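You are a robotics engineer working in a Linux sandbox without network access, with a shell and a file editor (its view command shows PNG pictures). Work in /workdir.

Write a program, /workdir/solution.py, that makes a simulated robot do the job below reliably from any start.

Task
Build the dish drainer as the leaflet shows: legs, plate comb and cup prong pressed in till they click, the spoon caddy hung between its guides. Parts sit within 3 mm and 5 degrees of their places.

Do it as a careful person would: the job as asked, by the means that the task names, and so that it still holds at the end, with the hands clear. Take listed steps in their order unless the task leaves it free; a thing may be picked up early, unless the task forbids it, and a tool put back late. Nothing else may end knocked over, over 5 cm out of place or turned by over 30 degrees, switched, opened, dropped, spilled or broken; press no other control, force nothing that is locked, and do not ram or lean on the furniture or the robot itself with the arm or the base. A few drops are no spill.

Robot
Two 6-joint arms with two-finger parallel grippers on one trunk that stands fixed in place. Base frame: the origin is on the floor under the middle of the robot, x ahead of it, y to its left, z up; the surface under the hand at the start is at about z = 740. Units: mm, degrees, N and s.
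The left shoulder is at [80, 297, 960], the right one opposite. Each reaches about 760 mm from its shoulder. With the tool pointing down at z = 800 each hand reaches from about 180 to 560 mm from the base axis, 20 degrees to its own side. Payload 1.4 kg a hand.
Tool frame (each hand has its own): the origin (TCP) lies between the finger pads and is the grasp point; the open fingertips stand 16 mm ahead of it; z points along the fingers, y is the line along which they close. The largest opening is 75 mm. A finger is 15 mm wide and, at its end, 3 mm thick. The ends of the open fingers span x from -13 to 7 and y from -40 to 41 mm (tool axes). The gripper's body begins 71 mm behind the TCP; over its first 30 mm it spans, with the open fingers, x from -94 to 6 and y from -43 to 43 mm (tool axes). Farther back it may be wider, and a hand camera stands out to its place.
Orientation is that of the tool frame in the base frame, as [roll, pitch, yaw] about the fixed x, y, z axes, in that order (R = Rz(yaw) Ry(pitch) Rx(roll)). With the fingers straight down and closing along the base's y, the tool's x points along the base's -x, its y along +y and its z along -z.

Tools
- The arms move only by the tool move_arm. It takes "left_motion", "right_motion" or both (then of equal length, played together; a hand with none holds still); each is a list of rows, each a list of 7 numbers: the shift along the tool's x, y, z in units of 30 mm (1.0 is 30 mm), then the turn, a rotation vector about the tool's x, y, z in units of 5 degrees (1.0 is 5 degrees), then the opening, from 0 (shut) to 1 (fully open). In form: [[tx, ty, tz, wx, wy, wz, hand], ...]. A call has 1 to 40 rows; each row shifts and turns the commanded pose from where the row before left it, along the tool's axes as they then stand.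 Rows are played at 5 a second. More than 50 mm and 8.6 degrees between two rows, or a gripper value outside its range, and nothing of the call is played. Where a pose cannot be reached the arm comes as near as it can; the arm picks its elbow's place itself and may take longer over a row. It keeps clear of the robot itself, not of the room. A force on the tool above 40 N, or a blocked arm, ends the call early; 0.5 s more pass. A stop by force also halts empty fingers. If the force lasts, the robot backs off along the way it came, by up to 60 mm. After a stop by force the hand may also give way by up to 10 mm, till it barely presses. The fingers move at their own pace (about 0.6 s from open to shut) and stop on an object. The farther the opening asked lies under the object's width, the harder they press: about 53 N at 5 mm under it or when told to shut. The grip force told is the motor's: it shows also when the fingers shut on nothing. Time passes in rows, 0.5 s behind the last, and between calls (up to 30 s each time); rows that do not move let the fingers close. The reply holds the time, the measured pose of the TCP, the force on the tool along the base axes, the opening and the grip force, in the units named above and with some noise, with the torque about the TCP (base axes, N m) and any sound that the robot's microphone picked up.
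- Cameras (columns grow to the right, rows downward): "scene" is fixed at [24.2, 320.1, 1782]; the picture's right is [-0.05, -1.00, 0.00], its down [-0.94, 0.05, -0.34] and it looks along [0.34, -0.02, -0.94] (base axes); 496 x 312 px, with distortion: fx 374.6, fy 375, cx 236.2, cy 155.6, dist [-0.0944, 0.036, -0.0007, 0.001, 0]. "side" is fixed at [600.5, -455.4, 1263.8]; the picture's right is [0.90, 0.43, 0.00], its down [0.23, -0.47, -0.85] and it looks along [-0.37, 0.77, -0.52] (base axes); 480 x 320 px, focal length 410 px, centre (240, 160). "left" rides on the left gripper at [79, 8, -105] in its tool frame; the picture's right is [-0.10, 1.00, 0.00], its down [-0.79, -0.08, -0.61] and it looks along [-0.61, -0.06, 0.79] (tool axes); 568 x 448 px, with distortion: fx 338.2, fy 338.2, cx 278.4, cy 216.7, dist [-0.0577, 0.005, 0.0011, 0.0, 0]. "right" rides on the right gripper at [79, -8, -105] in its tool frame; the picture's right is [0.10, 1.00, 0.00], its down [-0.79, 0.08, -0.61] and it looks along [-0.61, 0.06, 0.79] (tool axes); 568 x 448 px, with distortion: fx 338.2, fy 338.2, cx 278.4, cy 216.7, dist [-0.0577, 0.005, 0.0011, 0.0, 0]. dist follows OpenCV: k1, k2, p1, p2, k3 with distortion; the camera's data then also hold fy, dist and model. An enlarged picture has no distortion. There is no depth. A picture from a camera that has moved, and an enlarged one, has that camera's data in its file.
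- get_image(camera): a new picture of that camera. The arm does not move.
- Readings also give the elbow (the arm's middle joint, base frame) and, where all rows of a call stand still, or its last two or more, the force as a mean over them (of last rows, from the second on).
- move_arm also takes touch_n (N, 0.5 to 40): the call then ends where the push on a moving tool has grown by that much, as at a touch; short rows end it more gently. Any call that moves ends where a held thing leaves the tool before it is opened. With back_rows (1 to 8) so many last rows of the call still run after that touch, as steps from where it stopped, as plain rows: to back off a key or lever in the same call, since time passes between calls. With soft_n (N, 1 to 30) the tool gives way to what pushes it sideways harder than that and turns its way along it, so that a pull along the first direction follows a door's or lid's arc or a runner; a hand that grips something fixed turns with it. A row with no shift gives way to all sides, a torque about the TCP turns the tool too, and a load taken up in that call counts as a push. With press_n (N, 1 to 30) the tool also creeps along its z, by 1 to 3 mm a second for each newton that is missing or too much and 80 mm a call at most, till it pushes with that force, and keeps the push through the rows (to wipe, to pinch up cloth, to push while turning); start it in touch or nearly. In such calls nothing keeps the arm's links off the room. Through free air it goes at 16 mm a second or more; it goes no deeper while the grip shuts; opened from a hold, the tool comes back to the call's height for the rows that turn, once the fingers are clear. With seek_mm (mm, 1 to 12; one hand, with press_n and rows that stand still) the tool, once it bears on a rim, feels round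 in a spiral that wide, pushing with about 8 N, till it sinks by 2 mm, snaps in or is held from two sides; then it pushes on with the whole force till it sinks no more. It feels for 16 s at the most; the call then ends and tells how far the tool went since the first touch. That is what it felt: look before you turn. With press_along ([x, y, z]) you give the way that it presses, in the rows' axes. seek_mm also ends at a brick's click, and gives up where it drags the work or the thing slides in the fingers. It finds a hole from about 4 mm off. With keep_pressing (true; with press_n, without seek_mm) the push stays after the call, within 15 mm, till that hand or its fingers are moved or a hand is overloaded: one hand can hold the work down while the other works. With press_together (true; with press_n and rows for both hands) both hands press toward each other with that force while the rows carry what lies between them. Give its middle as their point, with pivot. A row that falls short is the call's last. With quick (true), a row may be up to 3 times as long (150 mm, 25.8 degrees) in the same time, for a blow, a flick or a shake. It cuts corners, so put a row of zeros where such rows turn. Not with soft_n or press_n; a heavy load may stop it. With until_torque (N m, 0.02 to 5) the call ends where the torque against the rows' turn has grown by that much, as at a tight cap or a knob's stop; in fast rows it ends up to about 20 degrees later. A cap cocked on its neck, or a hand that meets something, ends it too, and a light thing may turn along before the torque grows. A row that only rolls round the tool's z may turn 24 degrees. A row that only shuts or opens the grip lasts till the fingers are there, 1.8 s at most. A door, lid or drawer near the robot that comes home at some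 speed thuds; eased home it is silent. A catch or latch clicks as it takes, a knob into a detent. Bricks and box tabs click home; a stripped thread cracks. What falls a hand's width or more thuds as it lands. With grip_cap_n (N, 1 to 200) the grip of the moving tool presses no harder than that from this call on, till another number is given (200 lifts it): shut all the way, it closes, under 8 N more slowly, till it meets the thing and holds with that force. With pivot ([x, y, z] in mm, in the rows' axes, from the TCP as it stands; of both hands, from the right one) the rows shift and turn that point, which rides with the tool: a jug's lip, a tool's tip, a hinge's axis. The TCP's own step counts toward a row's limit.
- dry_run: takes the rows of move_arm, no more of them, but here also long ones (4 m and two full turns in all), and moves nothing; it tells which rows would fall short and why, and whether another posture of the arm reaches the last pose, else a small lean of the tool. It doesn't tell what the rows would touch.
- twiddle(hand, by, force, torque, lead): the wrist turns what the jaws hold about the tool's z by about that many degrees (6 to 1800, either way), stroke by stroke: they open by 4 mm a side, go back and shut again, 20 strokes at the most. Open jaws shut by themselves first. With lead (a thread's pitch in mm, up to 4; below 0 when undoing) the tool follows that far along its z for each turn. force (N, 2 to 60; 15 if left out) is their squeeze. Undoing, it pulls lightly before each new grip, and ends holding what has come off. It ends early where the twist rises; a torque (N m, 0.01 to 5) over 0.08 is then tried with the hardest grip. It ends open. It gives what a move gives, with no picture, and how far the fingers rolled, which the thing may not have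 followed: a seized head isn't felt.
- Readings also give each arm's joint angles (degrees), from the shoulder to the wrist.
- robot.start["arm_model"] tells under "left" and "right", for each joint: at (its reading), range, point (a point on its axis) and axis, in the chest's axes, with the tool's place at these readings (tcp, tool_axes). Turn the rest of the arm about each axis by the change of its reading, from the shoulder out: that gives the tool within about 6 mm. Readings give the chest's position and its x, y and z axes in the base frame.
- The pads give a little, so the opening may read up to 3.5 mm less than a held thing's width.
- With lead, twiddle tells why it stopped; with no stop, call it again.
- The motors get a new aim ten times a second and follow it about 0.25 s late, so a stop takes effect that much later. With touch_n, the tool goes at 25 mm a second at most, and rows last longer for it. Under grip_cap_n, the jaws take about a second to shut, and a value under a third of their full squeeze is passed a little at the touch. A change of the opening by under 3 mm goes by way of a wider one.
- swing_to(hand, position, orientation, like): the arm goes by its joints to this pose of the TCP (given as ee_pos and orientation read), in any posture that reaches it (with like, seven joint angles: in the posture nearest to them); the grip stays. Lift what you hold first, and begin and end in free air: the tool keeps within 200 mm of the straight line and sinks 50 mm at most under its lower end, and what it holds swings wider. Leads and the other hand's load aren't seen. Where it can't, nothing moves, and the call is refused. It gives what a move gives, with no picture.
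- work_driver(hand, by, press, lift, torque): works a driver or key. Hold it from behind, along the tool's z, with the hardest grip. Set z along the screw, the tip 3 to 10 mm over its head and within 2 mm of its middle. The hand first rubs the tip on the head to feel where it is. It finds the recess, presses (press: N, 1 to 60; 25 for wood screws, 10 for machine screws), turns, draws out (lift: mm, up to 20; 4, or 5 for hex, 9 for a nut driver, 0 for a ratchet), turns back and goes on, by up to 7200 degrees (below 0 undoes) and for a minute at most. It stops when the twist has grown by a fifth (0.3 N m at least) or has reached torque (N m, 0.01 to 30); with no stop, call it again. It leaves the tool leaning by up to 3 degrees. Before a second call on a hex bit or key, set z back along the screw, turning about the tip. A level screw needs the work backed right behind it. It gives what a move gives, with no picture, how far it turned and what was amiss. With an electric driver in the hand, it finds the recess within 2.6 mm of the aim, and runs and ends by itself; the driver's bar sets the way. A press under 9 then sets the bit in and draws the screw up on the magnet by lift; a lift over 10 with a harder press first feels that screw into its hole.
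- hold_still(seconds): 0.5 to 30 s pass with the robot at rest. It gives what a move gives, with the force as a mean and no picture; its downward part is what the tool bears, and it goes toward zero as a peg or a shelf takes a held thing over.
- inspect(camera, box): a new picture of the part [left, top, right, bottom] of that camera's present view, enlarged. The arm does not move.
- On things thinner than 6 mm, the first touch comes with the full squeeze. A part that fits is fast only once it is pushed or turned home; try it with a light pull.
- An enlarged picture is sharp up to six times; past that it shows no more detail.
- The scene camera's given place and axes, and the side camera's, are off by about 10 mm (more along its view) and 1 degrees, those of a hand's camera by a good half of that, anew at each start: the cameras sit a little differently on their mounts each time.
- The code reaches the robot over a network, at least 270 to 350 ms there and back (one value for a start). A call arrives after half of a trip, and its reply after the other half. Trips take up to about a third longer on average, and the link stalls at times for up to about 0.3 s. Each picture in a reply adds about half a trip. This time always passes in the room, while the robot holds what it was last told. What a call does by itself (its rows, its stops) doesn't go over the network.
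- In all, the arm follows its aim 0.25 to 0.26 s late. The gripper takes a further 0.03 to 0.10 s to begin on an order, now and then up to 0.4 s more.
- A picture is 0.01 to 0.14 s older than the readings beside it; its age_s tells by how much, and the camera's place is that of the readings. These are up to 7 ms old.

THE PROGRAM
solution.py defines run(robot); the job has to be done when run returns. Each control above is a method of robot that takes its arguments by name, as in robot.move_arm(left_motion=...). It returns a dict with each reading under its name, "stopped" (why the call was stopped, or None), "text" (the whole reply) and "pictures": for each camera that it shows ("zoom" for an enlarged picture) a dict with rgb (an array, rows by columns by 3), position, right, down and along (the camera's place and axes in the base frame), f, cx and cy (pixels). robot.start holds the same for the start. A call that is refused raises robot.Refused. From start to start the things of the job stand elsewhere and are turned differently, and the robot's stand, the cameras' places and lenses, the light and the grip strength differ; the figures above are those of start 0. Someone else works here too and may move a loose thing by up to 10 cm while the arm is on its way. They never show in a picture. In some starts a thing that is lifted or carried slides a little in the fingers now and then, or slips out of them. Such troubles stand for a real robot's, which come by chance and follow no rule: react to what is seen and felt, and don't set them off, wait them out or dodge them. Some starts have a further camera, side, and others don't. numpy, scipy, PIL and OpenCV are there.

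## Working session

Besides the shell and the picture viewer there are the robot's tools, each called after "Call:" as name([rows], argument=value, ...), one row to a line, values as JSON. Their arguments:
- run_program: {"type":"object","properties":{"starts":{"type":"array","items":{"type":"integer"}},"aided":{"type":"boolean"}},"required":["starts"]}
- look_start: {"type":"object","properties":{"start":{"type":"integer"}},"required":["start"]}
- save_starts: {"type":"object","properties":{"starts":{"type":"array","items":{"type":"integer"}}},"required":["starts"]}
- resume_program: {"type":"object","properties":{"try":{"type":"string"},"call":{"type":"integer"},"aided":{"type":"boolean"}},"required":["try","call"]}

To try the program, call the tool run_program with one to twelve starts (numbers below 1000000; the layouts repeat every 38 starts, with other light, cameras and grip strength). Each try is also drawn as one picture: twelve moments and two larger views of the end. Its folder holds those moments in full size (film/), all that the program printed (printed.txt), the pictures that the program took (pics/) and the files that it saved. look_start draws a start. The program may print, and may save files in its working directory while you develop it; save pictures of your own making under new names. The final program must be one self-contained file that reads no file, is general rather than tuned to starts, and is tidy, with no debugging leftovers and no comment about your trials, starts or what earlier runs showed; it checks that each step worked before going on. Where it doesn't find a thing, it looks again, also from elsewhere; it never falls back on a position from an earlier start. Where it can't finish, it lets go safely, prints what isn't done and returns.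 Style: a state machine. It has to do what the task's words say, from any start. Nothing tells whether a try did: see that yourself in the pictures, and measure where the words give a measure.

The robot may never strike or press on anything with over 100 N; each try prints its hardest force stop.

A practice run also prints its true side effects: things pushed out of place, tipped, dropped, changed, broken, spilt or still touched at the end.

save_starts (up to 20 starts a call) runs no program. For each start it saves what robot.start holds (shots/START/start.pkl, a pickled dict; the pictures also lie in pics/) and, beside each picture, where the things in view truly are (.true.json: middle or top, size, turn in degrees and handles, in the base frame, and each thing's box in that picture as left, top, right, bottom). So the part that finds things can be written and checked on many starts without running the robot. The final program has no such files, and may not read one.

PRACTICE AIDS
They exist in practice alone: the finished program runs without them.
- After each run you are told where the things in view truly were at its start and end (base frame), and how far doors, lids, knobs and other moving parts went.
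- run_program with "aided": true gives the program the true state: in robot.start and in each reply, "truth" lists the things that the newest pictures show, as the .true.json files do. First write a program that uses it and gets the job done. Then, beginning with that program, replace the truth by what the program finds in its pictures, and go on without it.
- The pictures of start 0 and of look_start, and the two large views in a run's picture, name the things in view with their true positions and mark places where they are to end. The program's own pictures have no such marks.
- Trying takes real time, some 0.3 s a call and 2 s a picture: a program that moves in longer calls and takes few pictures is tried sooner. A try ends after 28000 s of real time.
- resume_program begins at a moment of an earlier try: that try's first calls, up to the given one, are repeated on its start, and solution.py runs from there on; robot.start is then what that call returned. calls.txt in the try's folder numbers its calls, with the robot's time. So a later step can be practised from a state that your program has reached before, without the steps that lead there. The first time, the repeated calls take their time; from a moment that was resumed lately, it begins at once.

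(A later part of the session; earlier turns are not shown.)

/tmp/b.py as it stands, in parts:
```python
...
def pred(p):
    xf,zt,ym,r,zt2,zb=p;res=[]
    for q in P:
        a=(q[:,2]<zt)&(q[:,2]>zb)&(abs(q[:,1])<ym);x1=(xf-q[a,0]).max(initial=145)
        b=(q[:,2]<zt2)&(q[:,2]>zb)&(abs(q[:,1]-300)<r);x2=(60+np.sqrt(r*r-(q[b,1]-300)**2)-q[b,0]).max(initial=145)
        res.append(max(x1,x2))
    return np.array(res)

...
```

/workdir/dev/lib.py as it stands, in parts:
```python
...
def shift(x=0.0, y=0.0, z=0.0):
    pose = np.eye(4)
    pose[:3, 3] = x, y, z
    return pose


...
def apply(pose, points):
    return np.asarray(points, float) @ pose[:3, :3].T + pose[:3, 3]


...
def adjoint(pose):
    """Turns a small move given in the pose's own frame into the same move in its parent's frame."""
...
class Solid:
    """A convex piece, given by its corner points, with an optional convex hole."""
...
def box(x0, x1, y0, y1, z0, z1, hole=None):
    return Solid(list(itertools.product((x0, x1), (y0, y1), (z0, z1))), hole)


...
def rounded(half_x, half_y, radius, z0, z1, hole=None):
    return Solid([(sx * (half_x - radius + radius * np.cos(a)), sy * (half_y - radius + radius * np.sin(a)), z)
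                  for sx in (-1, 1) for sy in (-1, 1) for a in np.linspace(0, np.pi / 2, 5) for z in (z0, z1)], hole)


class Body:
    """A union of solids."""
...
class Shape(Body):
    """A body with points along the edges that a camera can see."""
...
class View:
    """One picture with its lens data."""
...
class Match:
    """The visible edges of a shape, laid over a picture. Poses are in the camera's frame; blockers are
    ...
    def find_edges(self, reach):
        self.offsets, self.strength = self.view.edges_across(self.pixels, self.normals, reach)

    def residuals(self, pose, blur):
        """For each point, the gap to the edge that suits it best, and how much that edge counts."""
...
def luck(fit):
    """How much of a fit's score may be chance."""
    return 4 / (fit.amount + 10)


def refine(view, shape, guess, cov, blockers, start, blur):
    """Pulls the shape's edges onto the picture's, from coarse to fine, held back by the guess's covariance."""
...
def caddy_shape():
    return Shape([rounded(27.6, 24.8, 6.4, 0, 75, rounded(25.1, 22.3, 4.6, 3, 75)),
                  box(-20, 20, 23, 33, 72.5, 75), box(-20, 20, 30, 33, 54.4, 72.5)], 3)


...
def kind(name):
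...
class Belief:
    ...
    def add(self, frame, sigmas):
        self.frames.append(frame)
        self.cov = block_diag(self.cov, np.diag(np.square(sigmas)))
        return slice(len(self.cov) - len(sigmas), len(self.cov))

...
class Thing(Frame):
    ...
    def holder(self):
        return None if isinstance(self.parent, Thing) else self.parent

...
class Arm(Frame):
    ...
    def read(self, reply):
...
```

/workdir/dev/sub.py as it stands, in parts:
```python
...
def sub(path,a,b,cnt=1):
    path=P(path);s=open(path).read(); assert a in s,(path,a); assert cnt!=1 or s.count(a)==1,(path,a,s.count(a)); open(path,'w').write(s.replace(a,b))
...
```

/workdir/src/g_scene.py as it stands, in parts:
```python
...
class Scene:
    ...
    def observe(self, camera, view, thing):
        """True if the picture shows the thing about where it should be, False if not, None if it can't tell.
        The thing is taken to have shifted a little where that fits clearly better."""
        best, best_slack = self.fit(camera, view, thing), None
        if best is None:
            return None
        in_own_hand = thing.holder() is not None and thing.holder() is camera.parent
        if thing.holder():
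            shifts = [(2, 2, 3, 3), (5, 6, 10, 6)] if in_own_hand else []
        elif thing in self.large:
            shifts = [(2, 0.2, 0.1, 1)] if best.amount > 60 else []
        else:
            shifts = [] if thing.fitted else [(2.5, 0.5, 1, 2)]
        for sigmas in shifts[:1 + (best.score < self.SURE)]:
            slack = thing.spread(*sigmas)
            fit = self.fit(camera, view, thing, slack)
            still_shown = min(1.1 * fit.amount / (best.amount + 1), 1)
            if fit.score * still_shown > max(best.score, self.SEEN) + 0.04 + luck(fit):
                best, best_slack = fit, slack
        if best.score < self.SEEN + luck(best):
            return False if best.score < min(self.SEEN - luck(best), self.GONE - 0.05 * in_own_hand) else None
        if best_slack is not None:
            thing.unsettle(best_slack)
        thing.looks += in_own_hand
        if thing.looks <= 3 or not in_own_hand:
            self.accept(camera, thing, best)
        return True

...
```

```bash
cd /workdir/dev; cat col.py; ls -la /tmp/smp; cat build.py; cat sub.py; cat dbg.py; cat drop.py; ls ../runs | tail -30
```

```text
"""col.py runs... : collects observation samples -> /tmp/smp/RUN.pkl"""
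from replay import *
os.makedirs('/tmp/smp',exist_ok=True)
for run in sys.argv[1:]:
    d,G,R=load_run(run);J=G['Job'](R);out=[];bodies={};pics={}
    vi=G['View'].__init__
    def init(s,p): vi(s,p);s.call=R.i
    G['View'].__init__=init
    ob=G['Scene'].observe
    def key(b):
        k=(len(b.solids),round(float(abs(b.corners).sum()),2))
        if k not in bodies: bodies[k]=[(s.corners,s.hole and s.hole.corners) for s in b.solids]
        return k
    def observe(S,c,v,th):
        g=G['inv'](c.pose())@th.pose();cov=S.doubt(c,th);bl=[(key(b),p,m) for b,p,m in S.blockers(c,th)]
        r=ob(S,c,v,th)
        if G['Match'](v,th.shape,g,()).amount>12:
            out.append(dict(call=v.call,name='stand' if th.name=='pan' and len(th.shape.solids)>5 else th.name,cam=c.name,held=th.holder() is not None,guess=g,cov=cov,bl=bl,r=r,pose=G['inv'](c.pose())@th.pose(),world=th.pose()))
            pics[v.call]=list(R.log[v.call-1][2]['pictures'].values())[0]
        return r
    G['Scene'].observe=observe
    try: J.run()
    except End: pass
    pickle.dump((out,bodies,pics),open('/tmp/smp/%s.pkl'%run,'wb'))
total 490448
drwxr-xr-x  2 agent agent     4096 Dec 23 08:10 .
drwxrwxrwt 33 root  root      4096 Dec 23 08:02 ..
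-rw-r--r--  1 agent agent 45774004 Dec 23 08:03 024_start72.pkl
-rw-r--r--  1 agent agent 44756765 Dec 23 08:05 024_start74.pkl
-rw-r--r--  1 agent agent 48579001 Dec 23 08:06 024_start81.pkl
-rw-r--r--  1 agent agent 39320976 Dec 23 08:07 024_start82.pkl
-rw-r--r--  1 agent agent 39633130 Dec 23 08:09 024_start83.pkl
-rw-r--r--  1 agent agent 39383274 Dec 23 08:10 024_start84.pkl
-rw-r--r--  1 agent agent 37197899 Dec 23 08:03 024_start87.pkl
-rw-r--r--  1 agent agent 41106788 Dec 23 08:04 024_start88.pkl
-rw-r--r--  1 agent agent 43792532 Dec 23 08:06 024_start89.pkl
-rw-r--r--  1 agent agent 43930368 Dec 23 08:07 024_start90.pkl
-rw-r--r--  1 agent agent 41813842 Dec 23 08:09 024_start91.pkl
-rw-r--r--  1 agent agent 36880862 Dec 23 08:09 024_start92.pkl
"""python dev/build.py [extra files...]  -> solution.py ; lib only -> dev/lib.py"""
import glob,sys
parts=sorted(glob.glob('/workdir/src/[a-z]_*.py'))
text='\n\n\n'.join(open(p).read().rstrip('\n') for p in parts)+'\n'
open('/workdir/dev/lib.py','w').write(text)
if sys.argv[1:]!=['lib']:
    for e in sys.argv[1:]: text+='\n\n'+open('/workdir/dev/'+e).read()
    open('/workdir/solution.py','w').write(text)
def P(p): return p if p.startswith('/') else '/workdir/src/'+p+('' if p.endswith('.py') else '.py')
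def sub(path,a,b,cnt=1):
    path=P(path);s=open(path).read(); assert a in s,(path,a); assert cnt!=1 or s.count(a)==1,(path,a,s.count(a)); open(path,'w').write(s.replace(a,b))
def between(path,a,b,new):
    path=P(path);s=open(path).read();i=s.index(a);j=s.index(b,i) if b else len(s);open(path,'w').write(s[:i]+new+s[j:])
# ---- development wrapper: records calls, draws fits
import pickle as _pk, os as _os, time as _time, traceback as _tb
np.set_printoptions(precision=1, suppress=True, linewidth=200)
def _pack(r):
    if not isinstance(r,dict) or not r.get('pictures'): return r
    return dict(r,pictures={k:dict(p,rgb=cv2.imencode('.png',p['rgb'])[1]) for k,p in r['pictures'].items()})
class Rec:
    def __init__(s, robot):
        s._r=robot; s.start=robot.start; s.Refused=robot.Refused; s.log=[]; s.truth=[]; s.t=0
    def __getattr__(s, name):
        f=getattr(s._r,name)
        def g(**k):
            if name=='dry_run':
                r=f(**k)
                if 'every row' not in r['text']: s.log.append((name,k,r));LOG('DRY',r['text'])
                return r
            if len(s.log)>1500: raise SystemError('too many calls')
            try: r=f(**k)
            except s.Refused as e: s.log.append((name,k,str(e))); LOG('REFUSED',name,e); raise
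            s.log.append((name,k,_pack(r)));s.t=r.get('time',s.t)
            if 'pictures' not in r or not r['pictures']:
                x={a:b for a,b in r.items() if not a.startswith(('left','right','chest','stopped in','stops so')) and a not in('text','time','pictures','truth') and b}
                if x: LOG('  EXTRA',x)
            else: s.truth=r.get('truth') or []
            return r
        return g
_REC=None; _LOG=[]; _OV={}; _SUM=[]; _J=[]
def LOG(*a): _LOG.append('[%d] '%len(_REC.log)+' '.join(str(round(x,2) if isinstance(x,float) else x) for x in a))
def _draw(S,camera,view,shape,pose,ok,bl,name):
    n=len(_REC.log)
    if _OV.get('v') is not view: _OV.update(v=view,im=cv2.resize(view.rgb,None,fx=2,fy=2,interpolation=cv2.INTER_CUBIC))
    im=_OV['im'];m=Match(view,shape,pose,bl)
    for q in ((m.pixels[m.weight>.1]+.5)*2-.5).round().astype(int): im[q[1]:q[1]+2,q[0]:q[0]+2]=(0,0,255) if ok else (255,0,0)
    cv2.imwrite('ov_%03d.jpg'%n,im[...,::-1],[1,88])
def _true(th):
    ts=[t for t in _REC.truth if t['name'].endswith(th.name)]
    return min(ts,key=lambda t:norm(t['centre']-th.centre())) if ts else None
def _terr(th):
    t=_true(th);return '' if t is None else apply(th.pose(),th.kind.shape.centre)-t['centre']
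_obs=Scene.observe
def _observe(S,camera,view,thing,*a,**k):
    before=inv(camera.pose())@thing.pose();fits=[];f0=S.fit
    def fit(*a,**k):
        f=f0(*a,**k);fits.append(f);return f
    S.fit=fit
    try: r=_obs(S,camera,view,thing,*a,**k)
    finally: del S.fit
    if fits[0] is not None:
        now=inv(camera.pose())@thing.pose()
        LOG('   see',camera.name,thing.name+'*'*isinstance(thing.parent,Arm),{True:'ok',False:'NO',None:'??'}[r],' '.join('%.2f/%d'%(f.score,f.amount) for f in fits if f),to_move(inv(before)@now),'T',_terr(thing))
        _draw(S,camera,view,thing.shape,now,r,S.blockers(camera,thing),thing.name)
    return r
Scene.observe=_observe
def _wrap(cls,name,pre=None,post=None):
    f=getattr(cls,name)
    def g(s,*a,**k):
        if pre: pre(s,*a,**k)
        r=f(s,*a,**k)
        if post: post(s,r,*a,**k)
        return r
    g.__name__=name;setattr(cls,name,g)
def _state(name):
    def pre(s):
        LOG('STATE',name,s.part and s.part.name,'t=%.0f'%_REC.t);_J[:]=[s]
        if name=='approach': _SUM.append(' %s:%s'%(s.part.name[:3],s.arm.hand[0]))
        if name in('set_down','recover'): _SUM.append({'set_down':'_','recover':'!'}[name])
        if name=='release': LOG('  height',s.height())
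    _wrap(Job,name,pre)
for _n in 'survey search calibrate choose approach grip carry set_down seat press pull release recover finish examine lay_down'.split():
    if hasattr(Job,_n): _state(_n)
_wrap(Job,'replan',post=lambda s,r,*a:LOG('PLAN',s.part.name,s.arm.hand,s.plan.cost,'lean',180-tilt_of(s.plan.grasp.pose),s.plan.grasp.pose[:3,3],'w',s.plan.grasp.width,s.plan.final,pose_on(s.plan.support,s.plan.seat)[:3,3]))
def _lowered(a,r,goal,points,tol=None):
    m=a.miss(goal,points);LOG('  lower',r,tol,'miss',m.mean(0),'max',norm(m[:,:2]).max(),'rot',to_move(goal@inv(a.pose()))[3:],'F',a.force,'h',_J[0].height() if a.held else '')
    if tol is None and a.held and _J[0].plan.final: _SUM.append('(%.0f)'%_J[0].height())
_wrap(Arm,'lower',post=_lowered)
_wrap(Arm,'nudge',pre=lambda a,m,p:setattr(a,'_p',a.pose()),post=lambda a,r,m,p:LOG('      nudge',m,'went',apply(a.pose()@inv(a._p),p)-p,'F',a.force))
_wrap(Arm,'push',post=lambda a,r,g,p,f:(LOG('  push',f,'miss',a.miss(g,(0,0,0)),'F',a.force,a.sounds),f>2 and 'snap' in a.sounds and _SUM[-1][0]!='*' and _SUM.append('*%d'%f)))
_wrap(Arm,'set_opening',post=lambda a,r,*x:LOG('  width',a.width,a.force))
_wrap(Finder,'rate',post=lambda s,r,c,v,th,g,f:r.worth>0 and LOG('   rate',c.name,th.name,r.worth))
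_wrap(Finder,'find',post=lambda s,r,c,th:LOG('FIND',c.name,th.name,r,th.centre(),tilt_of(th.pose())))
_wrap(Finder,'rate_lookalikes',post=lambda s,r,c,th:LOG('LOOKALIKES',th.name,r))
_wrap(Scene,'sits_at',post=lambda S,r,p,su,se:p.parent is su and LOG('SITS',p.name,r,to_move(inv(pose_on(su,se)@shift(*p.shape.centre))@p.pose()@shift(*p.shape.centre))))
_wrap(Setback,'__init__',pre=lambda s,t:LOG('SETBACK',t))
_run=run
def run(robot):
    global _REC
    _REC=Rec(robot);t=_time.time();c=_time.process_time()
    try: _run(_REC)
    except Exception: print(_tb.format_exc()[-900:]); LOG(_tb.format_exc())
    finally:
        open('log.txt','w').write('\n'.join(_LOG)+'\n')
        if not _os.environ.get('REPLAY'): _pk.dump(dict(start=robot.start,log=_REC.log),open('rec.pkl','wb'))
        print(''.join(_SUM),'| wall %.0f cpu %.0f'%(_time.time()-t,_time.process_time()-c))
# ---- test harness: lets parts go at random moments of lifting or carrying
_DROPS={}
_play=Arm.play
def _dplay(a,path):
    J=_J[0] if _J else None;st=next((l.split()[2] for l in _LOG[::-1] if ' STATE ' in l),'')
    if not _DROPS:
        rng=np.random.default_rng(int(abs(a.robot.start['left_ee_pos'][0]*10+a.robot.start['left_ee_pos'][1]*1000)))
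        for n in ('leg','basket','comb','prong','caddy'): _DROPS[n]=(rng.choice(['grip','grip','carry']),rng.uniform(.15,1)) if rng.random()<DROP_P.get(n,0) else None
    d=a.held and _DROPS.get(a.held.name)
    if d and d[0]==st and len(path)>3:
        _DROPS[a.held.name]=None;k=max(1,min(int(d[1]*len(path)),len(path)-1));_play(a,path[:k])
        LOG('DROP',a.held.name,a.held.centre());_SUM.append('{drop %s z%.0f}'%(st,a.held.pose()[2,3]-740))
        a.robot._r.move_arm(**{a.hand+'_motion':[[0]*6+[min((a.width+7)/75,1)]]*4})
        path=list(path[k:])+[path[-1]]*3
    _play(a,path)
Arm.play=_dplay
DROP_P=dict(leg=.5,basket=.3,comb=.5,prong=.5,caddy=.5)
022_start64
022_start65
022_start66
022_start67
022_start68
022_start69
023_start69
023_start70
023_start71
023_start72
023_start73
023_start74
023_start75
023_start78
023_start79
023_start80
023_start85
023_start86
024_start72
024_start74
024_start81
024_start82
024_start83
024_start84
024_start87
024_start88
024_start89
024_start90
024_start91
024_start92
```

```bash
cd /workdir/dev; python build.py lib; cat > smp.py <<'E'
import pickle,glob,numpy as np,cv2,sys
from lib import *
np.set_printoptions(precision=2,suppress=True,linewidth=200)
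def load(pred,every=1,runs='*'):
    out=[]
    for f in sorted(glob.glob('/tmp/smp/%s.pkl'%runs)):
        S,B,P=pickle.load(open(f,'rb'));bod={};views={}
        for s in [s for s in S if pred(s)][::every]:
            for k,_,_ in s['bl']:
                if k not in bod: bod[k]=Body([Solid(c,None if h is None else Solid(h)) for c,h in B[k]])
            s['bl']=[(bod[k],p,m) for k,p,m in s['bl']]
            if s['call'] not in views:
                p=P[s['call']];views[s['call']]=View(dict(p,rgb=cv2.imdecode(p['rgb'],1)))
            s['view']=views[s['call']];s['run']=f[-14:-4];out.append(s)
    return out
def draw(s,shape,pose,k=3,size=(640,520),dots=True):
    v=s['view'];m=Match(v,shape,pose,s['bl']);m.find_edges(4);ppm=v.f[0]/np.median(apply(pose,m.points)[:,2]);g,l=m.residuals(pose,max(1,.4*ppm))
    lo=np.maximum(m.pixels.min(0)-10,0).astype(int);hi=(m.pixels.max(0)+10).astype(int)
    im=v.rgb[lo[1]:hi[1],lo[0]:hi[0]];k=min(size[0]/im.shape[1],size[1]/im.shape[0])
    im=cv2.resize(im,None,fx=k,fy=k,interpolation=cv2.INTER_CUBIC)
    if dots:
      for q,a in zip(((m.pixels-lo+.5)*k-.5).round().astype(int),l/(m.weight+1e-9)): im[q[1]:q[1]+2,q[0]:q[0]+2]=(0,0,255) if a>.3 else (255,0,0)
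    o=np.zeros((size[1],size[0],3),np.uint8);im=im[:size[1],:size[0]];o[:im.shape[0],:im.shape[1]]=im;return o
def sheet(ims,cols,f='/tmp/m.jpg'):
    while len(ims)%cols: ims.append(ims[0]*0)
    cv2.imwrite(f,np.vstack([np.hstack(ims[i:i+cols]) for i in range(0,len(ims),cols)])[...,::-1],[1,92])
E
cat > /tmp/a.py <<'E'
from smp import *
S=load(lambda s:s['name']=='caddy' and s['cam']!='scene' and s['r'],every=3)
print(len(S))
sh=kind('caddy').shape
sel=[s for s in S if s['held']][::4][:3]+[s for s in S if not s['held'] and s['pose'][2,3]<260][::3][:3]
sheet([draw(s,sh,s['pose']) for s in sel],3)
E
PYTHONPATH=. python /tmp/a.py
```

```text
Traceback (most recent call last):
  File "/tmp/a.py", line 1, in <module>
    from smp import *
  File "/workdir/dev/smp.py", line 1, in <module>
    import pickle,glob,numpy as np,cv2,sys
ModuleNotFoundError: No module named 'cv2'
```

View /tmp/m.jpg

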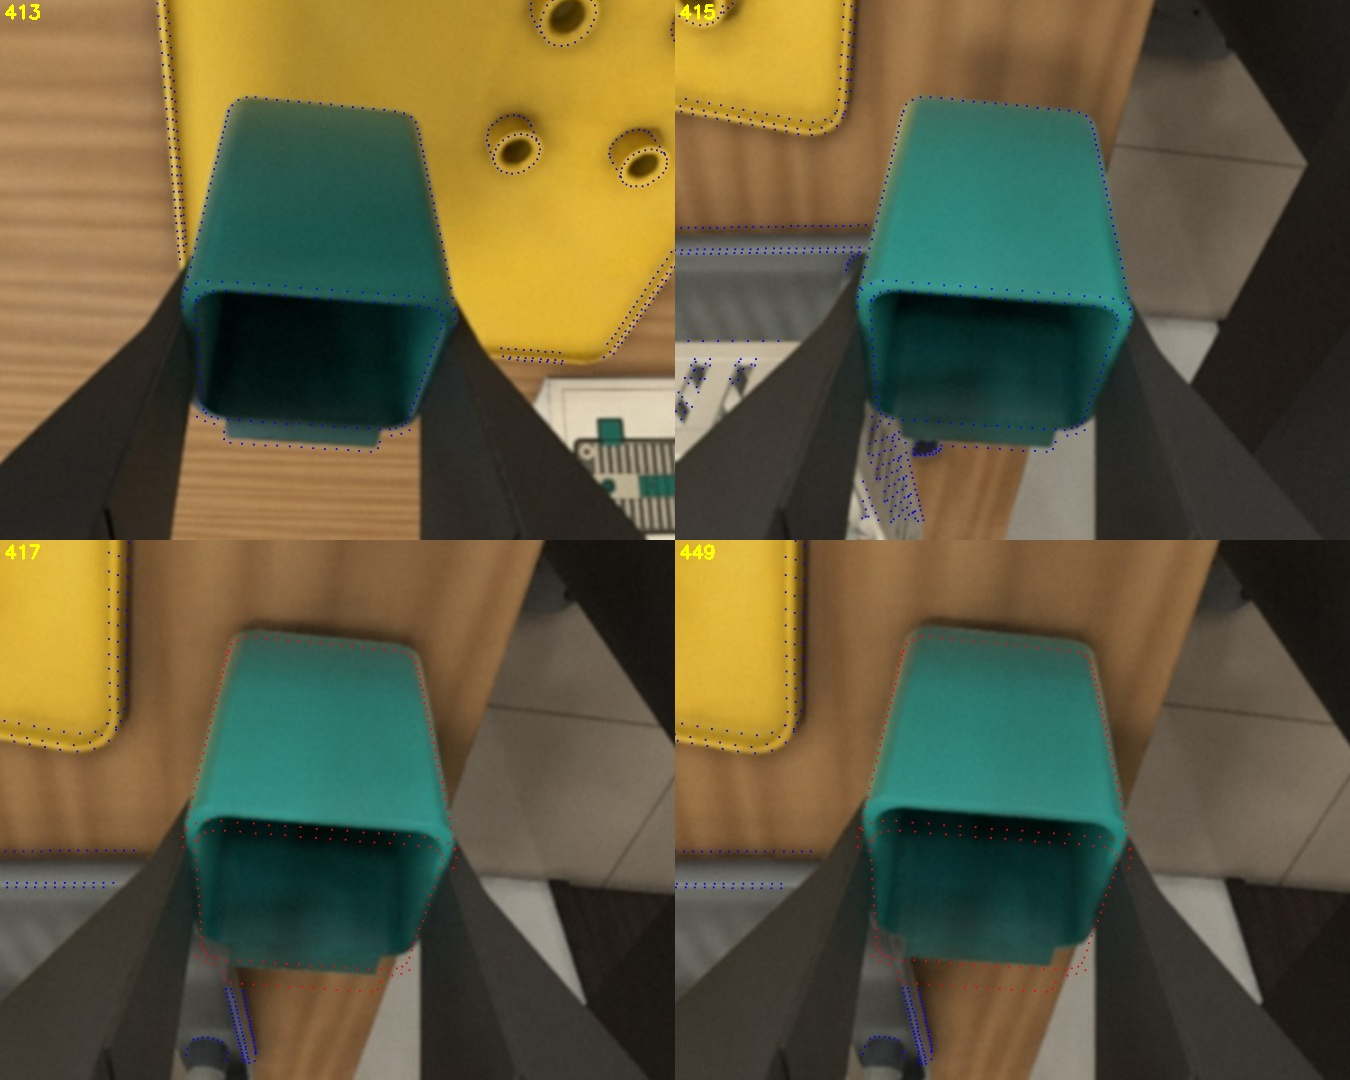

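```bash
cd /workdir/dev; echo $PYTHONPATH; cp /tmp/a.py a_.py; python a_.py
```

```text
183
```

View /tmp/m.jpg

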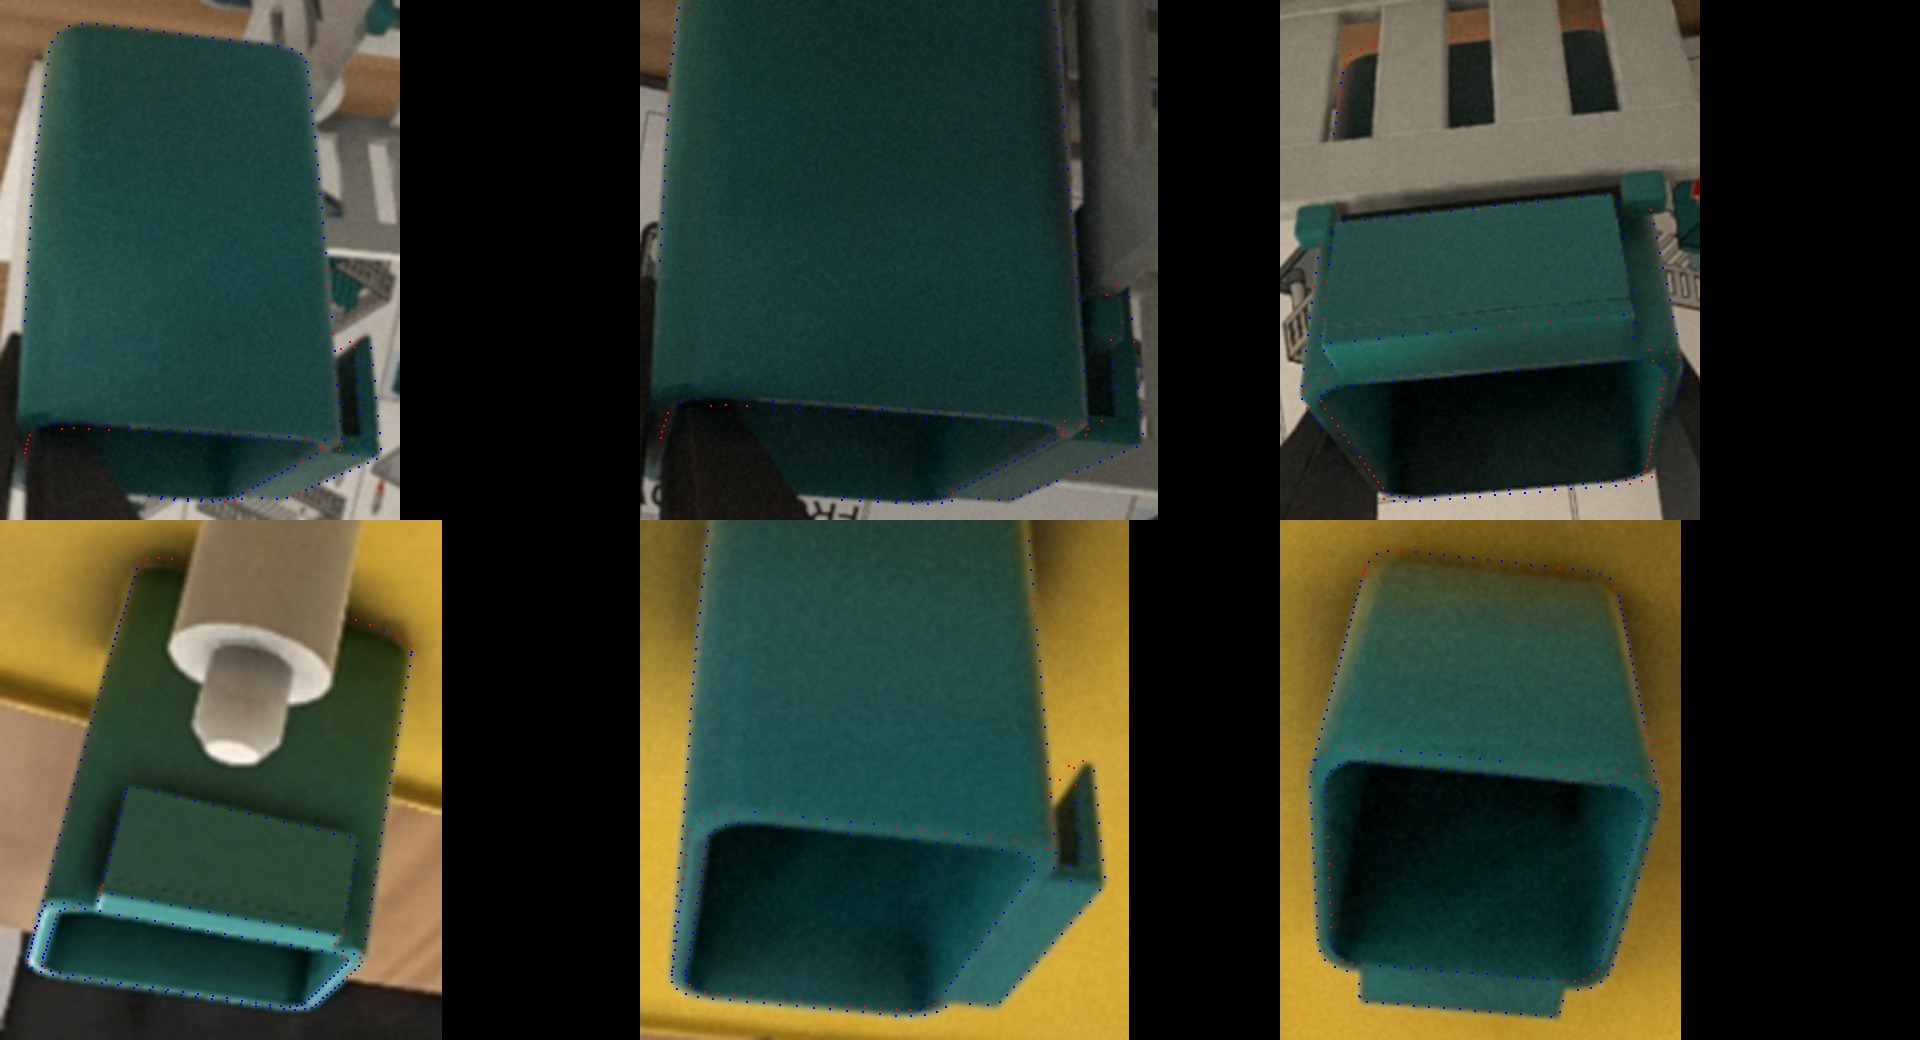

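```bash
cd /workdir/dev; cat > fitc.py <<'E'
from smp import *
import time
S=load(lambda s:s['name']=='caddy' and s['cam']!='scene' and s['r'] and s['pose'][2,3]<300,every=4)
print(len(S),sum(s['held'] for s in S))
def ring(hx,hy,r,z): return [(sx*(hx-r+r*np.cos(a)),sy*(hy-r+r*np.sin(a)),z) for sx in(-1,1) for sy in(-1,1) for a in np.linspace(0,np.pi/2,5)]
p=dict(hx=27.6,hy=24.8,r=6.4,z0=0,ix=25.1,iy=22.3,ir=4.6,w=20,y1=33,y0=30,zh=54.4,zt=75,zk=75)
def build(p):
    return Shape([rounded(p['hx'],p['hy'],p['r'],p['z0'],p['zt'],rounded(p['ix'],p['iy'],p['ir'],3,p['zt'])),
      box(-p['w'],p['w'],23,p['y1'],72.5,p['zk']),box(-p['w'],p['w'],p['y0'],p['y1'],p['zh'],72.5)],3)
cov=np.diag(np.square([2,2,2,2,2,2.]));A=adjoint(shift(0,0,40));cov=A@cov@A.T
def ev(p,keep=False):
    sh=build(p);sc=[]
    for s in S:
        f=refine(s['view'],sh,s['pose'],cov,s['bl'],s.get('st',s['pose']),1);sc.append(f.score)
        if keep: s['st']=f.pose
    return np.mean(sc)
t=time.time();b=ev(p,True);print(b,time.time()-t)
for step in (.5,.5,.25):
  for k in p:
    if k=='zk': continue
    for d in (-step,step):
        ok=False
        while True:
            q=dict(p);q[k]+=d;v=ev(q)
            if v>b+.0008: p,b,ok=q,v,True
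            else: break
        if ok: break
  b=ev(p,True);print(round(b,3),{k:round(v,2) for k,v in p.items()},flush=True)
E
timeout 560 python fitc.py
```

```text
107 33
0.6394336850793799 1.1285347938537598
0.64 {'hx': 27.6, 'hy': 24.8, 'r': 6.4, 'z0': 0, 'ix': 25.1, 'iy': 22.3, 'ir': 4.6, 'w': 20, 'y1': 33, 'y0': 29.5, 'zh': 54.4, 'zt': 75, 'zk': 75}
0.639 {'hx': 27.6, 'hy': 24.8, 'r': 6.4, 'z0': 0, 'ix': 25.1, 'iy': 22.3, 'ir': 4.6, 'w': 20, 'y1': 33, 'y0': 29.5, 'zh': 54.4, 'zt': 75, 'zk': 75}
0.641 {'hx': 27.85, 'hy': 24.8, 'r': 6.4, 'z0': 0, 'ix': 25.1, 'iy': 22.3, 'ir': 4.6, 'w': 20, 'y1': 33, 'y0': 29.5, 'zh': 54.15, 'zt': 75, 'zk': 75}
```

```bash
cd /workdir/dev; cat > e_.py <<'E'
from sub import *
sub('g_scene','''        in_own_hand = thing.holder() is not None and thing.holder() is camera.parent
''','''        in_own_hand = thing.holder() is not None and thing.holder() is camera.parent
        seen, gone = self.SEEN - 0.05 * in_own_hand, self.GONE - 0.05 * in_own_hand     # that near, edges look soft
''')
sub('g_scene','max(best.score, self.SEEN) + 0.04','max(best.score, seen) + 0.04')
sub('g_scene','''        if best.score < self.SEEN + luck(best):
            return False if best.score < min(self.SEEN - luck(best), self.GONE - 0.05 * in_own_hand) else None''','''        if best.score < seen + luck(best):
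            return False if best.score < min(seen - luck(best), gone) else None''')
sub('d_parts','rounded(27.6, 24.8','rounded(27.8, 24.8')
E
python e_.py; python build.py lib; cat evs.py; cat replay.py; cat sl.py
```

```text
"""evs.py run... : replays the recorded events with the current lib; writes /tmp/ev_RUN/log.txt and stats.pkl"""
import sys,os,pickle,glob
from replay import unpack
def play(run,stop=None):
    d=glob.glob('/workdir/runs/'+run)[0];G={'__name__':'x'}
    out='/tmp/ev_'+run;os.makedirs(out,exist_ok=True);os.chdir(out)
    exec(compile(open('/workdir/dev/lib.py').read()+open('/workdir/dev/dbg.py').read(),'lib','exec'),G)
    if not os.environ.get('DRAW'): G['_draw']=lambda *a:None
    rec=pickle.load(open(d+'/rec.pkl','rb'));ev=pickle.load(open(d+'/events.pkl','rb'));log=rec['log']
    from fake import Fake
    class R(Fake):
        i=0;truth=[];t=0
        log=property(lambda s:range(s.i))
        @property
        def pics(s):
            a=s.i
            while a>0 and 'camera' in log[a-1][1]: a-=1
            p={}
            while a<len(log) and 'camera' in log[a][1]:
                p.setdefault(log[a][1]['camera'],[]).extend(unpack(log[a][2])['pictures'].values());a+=1
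            return {c:([] if min(z['f'] for z in v)<1.05*rec['start']['pictures'][c]['f'] else [rec['start']['pictures'][c]])+sorted(v,key=lambda z:z['f']) for c,v in p.items()}
        def __init__(s): s.start=rec['start'];s.n=0
    r=G['_REC']=R();J=G['Job'](r);S=J.scene;views={}
    def dec(k,x):
        if k=='V':
            if x not in views: views.clear();views[x]=G['View'](list(unpack(log[x-1][2])['pictures'].values())[0])
            r.truth=log[x-1][2].get('truth') or [];return views[x]
        return S.belief.frames[x] if k=='F' else S if k=='S' else J.finder if k=='D' else x
    for i0,i1,n,a,k,flags,cmd in ev:
        if stop and i1>=stop: break
        r.i=i1;a=[dec(*x) for x in a]
        if n!='find':
            for t,f in zip(S.things,flags): t.found,t.fitted=f
        S.join_stand()
        if cmd is not None: a[0].command=cmd
        if n in('ride_on',): G['LOG']('RIDE',a[0].name)
        getattr(a[0],n)(*a[1:],**k)
    open('log.txt','w').write('\n'.join(G['_LOG'])+'\n')
    return G,J,dec
if __name__=='__main__':
    from multiprocessing import Pool
    def one(r): play(r)
    with Pool(2) as p: p.map(one,sys.argv[1:],1)
"""replay.py run : replays the run's own solution.py on its recording; saves events.pkl (for evs.py)"""
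import sys,os,pickle,glob,cv2,numpy as np
def unpack(r):
    if isinstance(r,dict) and r.get('pictures'): return dict(r,pictures={k:dict(p,rgb=cv2.imdecode(p['rgb'],1)) for k,p in r['pictures'].items()})
    return r
class End(BaseException): pass
class Rep:
    class Refused(Exception): pass
    def __init__(s,d,stop=None): s.start=d['start'];s.log=d['log'];s.i=0;s.stop=stop
    def __getattr__(s,name):
        def g(**k):
            if name=='dry_run' and not(s.i<len(s.log) and s.log[s.i][0]==name): return dict(text='')
            if s.i>=len(s.log) or s.i==s.stop: raise End()
            n,kk,r=s.log[s.i];s.i+=1
            if n==name=='move_arm' and len(list(k.values())[0])!=len(list(kk.values())[0]): n,kk,r=s.log[s.i];s.i+=1
            assert n==name,(s.i,n,name)
            if isinstance(r,str): raise s.Refused(r)
            return unpack(r)
        return g
def load_run(run,stop=None):
    d=glob.glob('/workdir/runs/'+run)[0];src=open(d+'/solution.py').read().split('# ---- development wrapper')[0]
    G={'__name__':'sol'};exec(compile(src,'sol','exec'),G)
    return d,G,Rep(pickle.load(open(d+'/rec.pkl','rb')),stop)
def job_at(run,stop):
    d,G,R=load_run(run,stop);J=G['Job'](R)
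    try: J.run()
    except End: pass
    return G,J,R
if __name__=='__main__':
  for run in sys.argv[1:]:
    d,G,R=load_run(run,int(os.environ.get('STOP',0)) or None);J=G['Job'](R);S=J.scene;ev=[];depth=[0]
    def enc(x):
        if isinstance(x,G['Frame']): return ('F',S.belief.frames.index(x))
        if isinstance(x,G['View']): return ('V',x.call)
        if x is S: return ('S',0)
        if x is J.finder: return ('D',0)
        return ('X',x)
    vi=G['View'].__init__
    def init(s,p): vi(s,p);s.call=R.i
    G['View'].__init__=init
    def wrap(c,n):
        f=getattr(G[c],n)
        def g(*a,**k):
            top=depth[0]==0;i0=R.i;depth[0]+=1
            try: r=f(*a,**k)
            finally: depth[0]-=1
            if top: ev.append((i0,R.i,n,[enc(x) for x in a],k,[(t.found,t.fitted) for t in S.things],a[0].command if n=='take' else None))
            return r
        setattr(G[c],n,g)
    for c,ns in dict(Arm='take',Scene='observe_all observe see_fingers',Finder='find',Thing='ride_on feel jostle put').items():
        for n in ns.split(): wrap(c,n)
    p=G['Arm'].push;pushes=[]
    def push(a,goal,point,force):
        c0=a.command
        try: p(a,goal,point,force)
        finally:
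            c=c0
            for r in R.log[R.i-1][1][a.hand+'_motion']: c=c@G['from_move'](np.r_[np.array(r[:3])*30,np.array(r[3:6])*5])
            m=G['to_move'](G['inv'](a.read_pose)@c)
            if force>10: print(run,R.i,J.part.name,force,'lean %.0f'%(180-G['tilt_of'](a.pose())),'off %.0f %.0f'%(G['norm'](m[:3]),G['norm'](m[3:])),(G['solve_joints'](a.hand,c)-a.joints).round(0),a.force,a.sounds,'BLOCKED'*bool(a.reply['stopped']))
    if os.environ.get('PUSH'): G['Arm'].push=push
    try: J.run()
    except End: pass
    pickle.dump(ev,open(d+'/events.pkl','wb'))
"""sl.py RUNGLOB : in-hand jumps and NO/?? sightings of held things"""
import re,glob,sys,numpy as np
for f in sorted(glob.glob('/workdir/runs/'+sys.argv[1]+'/log.txt')):
    st=''
    for l in open(f):
        if 'STATE' in l: st=l.split()[2]
        m=re.search(r'see (left|right) (\w+)\* (\S+) (.*?) \[(.*?)\]',l)
        if m:
            v=np.array(m[5].split(),float)
            if m[3]!='ok' or np.linalg.norm(v[:3])>(6 if st=='grip' else 3) or np.linalg.norm(v[3:])>(6 if st=='grip' else 3): print(f.split('/')[3][4:],l.split()[0],st,m[1],m[2],m[3],m[4],v)
```

```bash
cd /workdir/dev; python build.py lib; awk 'length>120{print FILENAME":"FNR": "$0}' ../src/*.py | cut -c8-; python -m pyflakes lib.py 2>&1 | head; python - <<'E'
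import ast,re
src=open('lib.py').read();t=ast.parse(src)
names=set()
for n in ast.walk(t):
    if isinstance(n,(ast.FunctionDef,ast.ClassDef)): names.add(n.name)
    elif isinstance(n,(ast.Import,ast.ImportFrom)): names|={a.asname or a.name for a in n.names}
    elif isinstance(n,ast.Name) and isinstance(n.ctx,ast.Store): names.add(n.id)
    elif isinstance(n,ast.Attribute) and isinstance(n.ctx,ast.Store): names.add(n.attr)
    elif isinstance(n,ast.arg): names.add(n.arg)
print([n for n in names if len(re.findall(r'\b'+n+r'\b',src))<2])
E
```

```text
d_parts.py:83:     return [Grasp(pointing_down(x, y, z, heading, lean), width, opening, cost + ((lean - 12) / 20) ** 2 + (lean / 42) ** 6)
d_parts.py:134:         'caddy': (caddy_shape, 'teal', 1, caddy_grasps(), [rot(0, 90), rot(0, -82), rot(1, 90), rot(1, -90), rot(0, 180)],
f_arm.py:87:         self.belief.restate(slot, kept * np.eye(len(self.belief.cov))[slot], np.diag((1 - kept ** 2) * self.WOBBLE ** 2))
f_arm.py:118:         position, orientation, like = (self.reply[f'{self.hand}_{name}'] for name in ('ee_pos', 'orientation', 'joint angles'))
g_scene.py:27:             return [(self.pan, BASKET_SEAT @ turn) for turn in self.pan.kind.turns if all(leg.fitted for leg in self.legs)]
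g_scene.py:37:         others = [thing.pose()[:3, 3] for thing in self.things if thing.found and thing.kind is part.kind and thing is not part]
g_scene.py:38:         return [(support, seat) for support, seat in [(self.tray, holder) for holder in HOLDERS if part.name == 'leg'] + self.goals(part)
g_scene.py:57:         lens, corners, suitable = camera.lens, None, [view for view in camera.views if view.f[0] < 1.05 * camera.lens.f[0]]
g_scene.py:133:             hidden = gripper_body(round(camera.parent.width), False).hides(apply(camera.local, points), camera.local[:3, 3])
g_scene.py:147:         return [thing for thing in self.things if not thing.holder() and not (thing.fitted and FITTINGS[thing.name].clicks)
h_find.py:20:             similar = len(colours) == 1 or colours == {'grey', 'white'} and thing.name != 'leg' or other.name == 'leaflet'
h_find.py:36:         maps = [(view, self.unexplained(camera, view, thing)) for view in sorted(camera.views, key=lambda view: view.f[0])]
h_find.py:45:             found += [(value, *grid[row, column, :2], floor) for value, (column, row) in peaks(blobs, 4, 5) if value > 0.03]
h_find.py:68:         """What the guess is worth, by its edges and by how much more of its colour is within its outline than outside."""
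h_find.py:93:         return None if former is None else max(turns, key=lambda turn: np.trace(inv(former) @ camera.pose() @ pose @ turn))
h_find.py:103:                 best = max(best, self.rate(camera, view, thing, Guess(support, seat, (0.7, 1, 1.5, 1)), known), key=first)
h_find.py:121:                                            scene.doubt(camera, thing), scene.blockers(camera, thing), candidate.pose, 1))
i_plan.py:13:     cost = (np.maximum(55 - elbow, 0) / 15) ** 2 + (np.maximum(pitch - 72, 0) / 10) ** 2 + (bend / 30) ** 2 + (roll / 80) ** 2
i_plan.py:105:         whole = cv2.morphologyEx(np.uint8(regions == np.median(regions[between > 0])), cv2.MORPH_CLOSE, np.ones((25, 25)),
i_plan.py:122:                 poses += [shift(*point) @ pose for point in grid[sample(room, self.cells(grid[:, None] + outline)).min(1) > 9]]
i_plan.py:180:             carry = (Carry(total[entry], first_arms[arm], pick.grasp((arm, 0, grasp)), support, seat, place < len(goals)) if pick else
i_plan.py:181:                      Carry(total[entry], first_arms[arm], drop.grasps[0], support, seat @ part.kind.turns[drop.turn(entry)], place < len(goals)))
i_plan.py:207:             path = np.vstack([np.linspace(a, b, int(abs(b - a).max() / 3) + 2)[1:] for a, b in zip(corners, corners[1:])])
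python3.13: No module named pyflakes
['partial']
```

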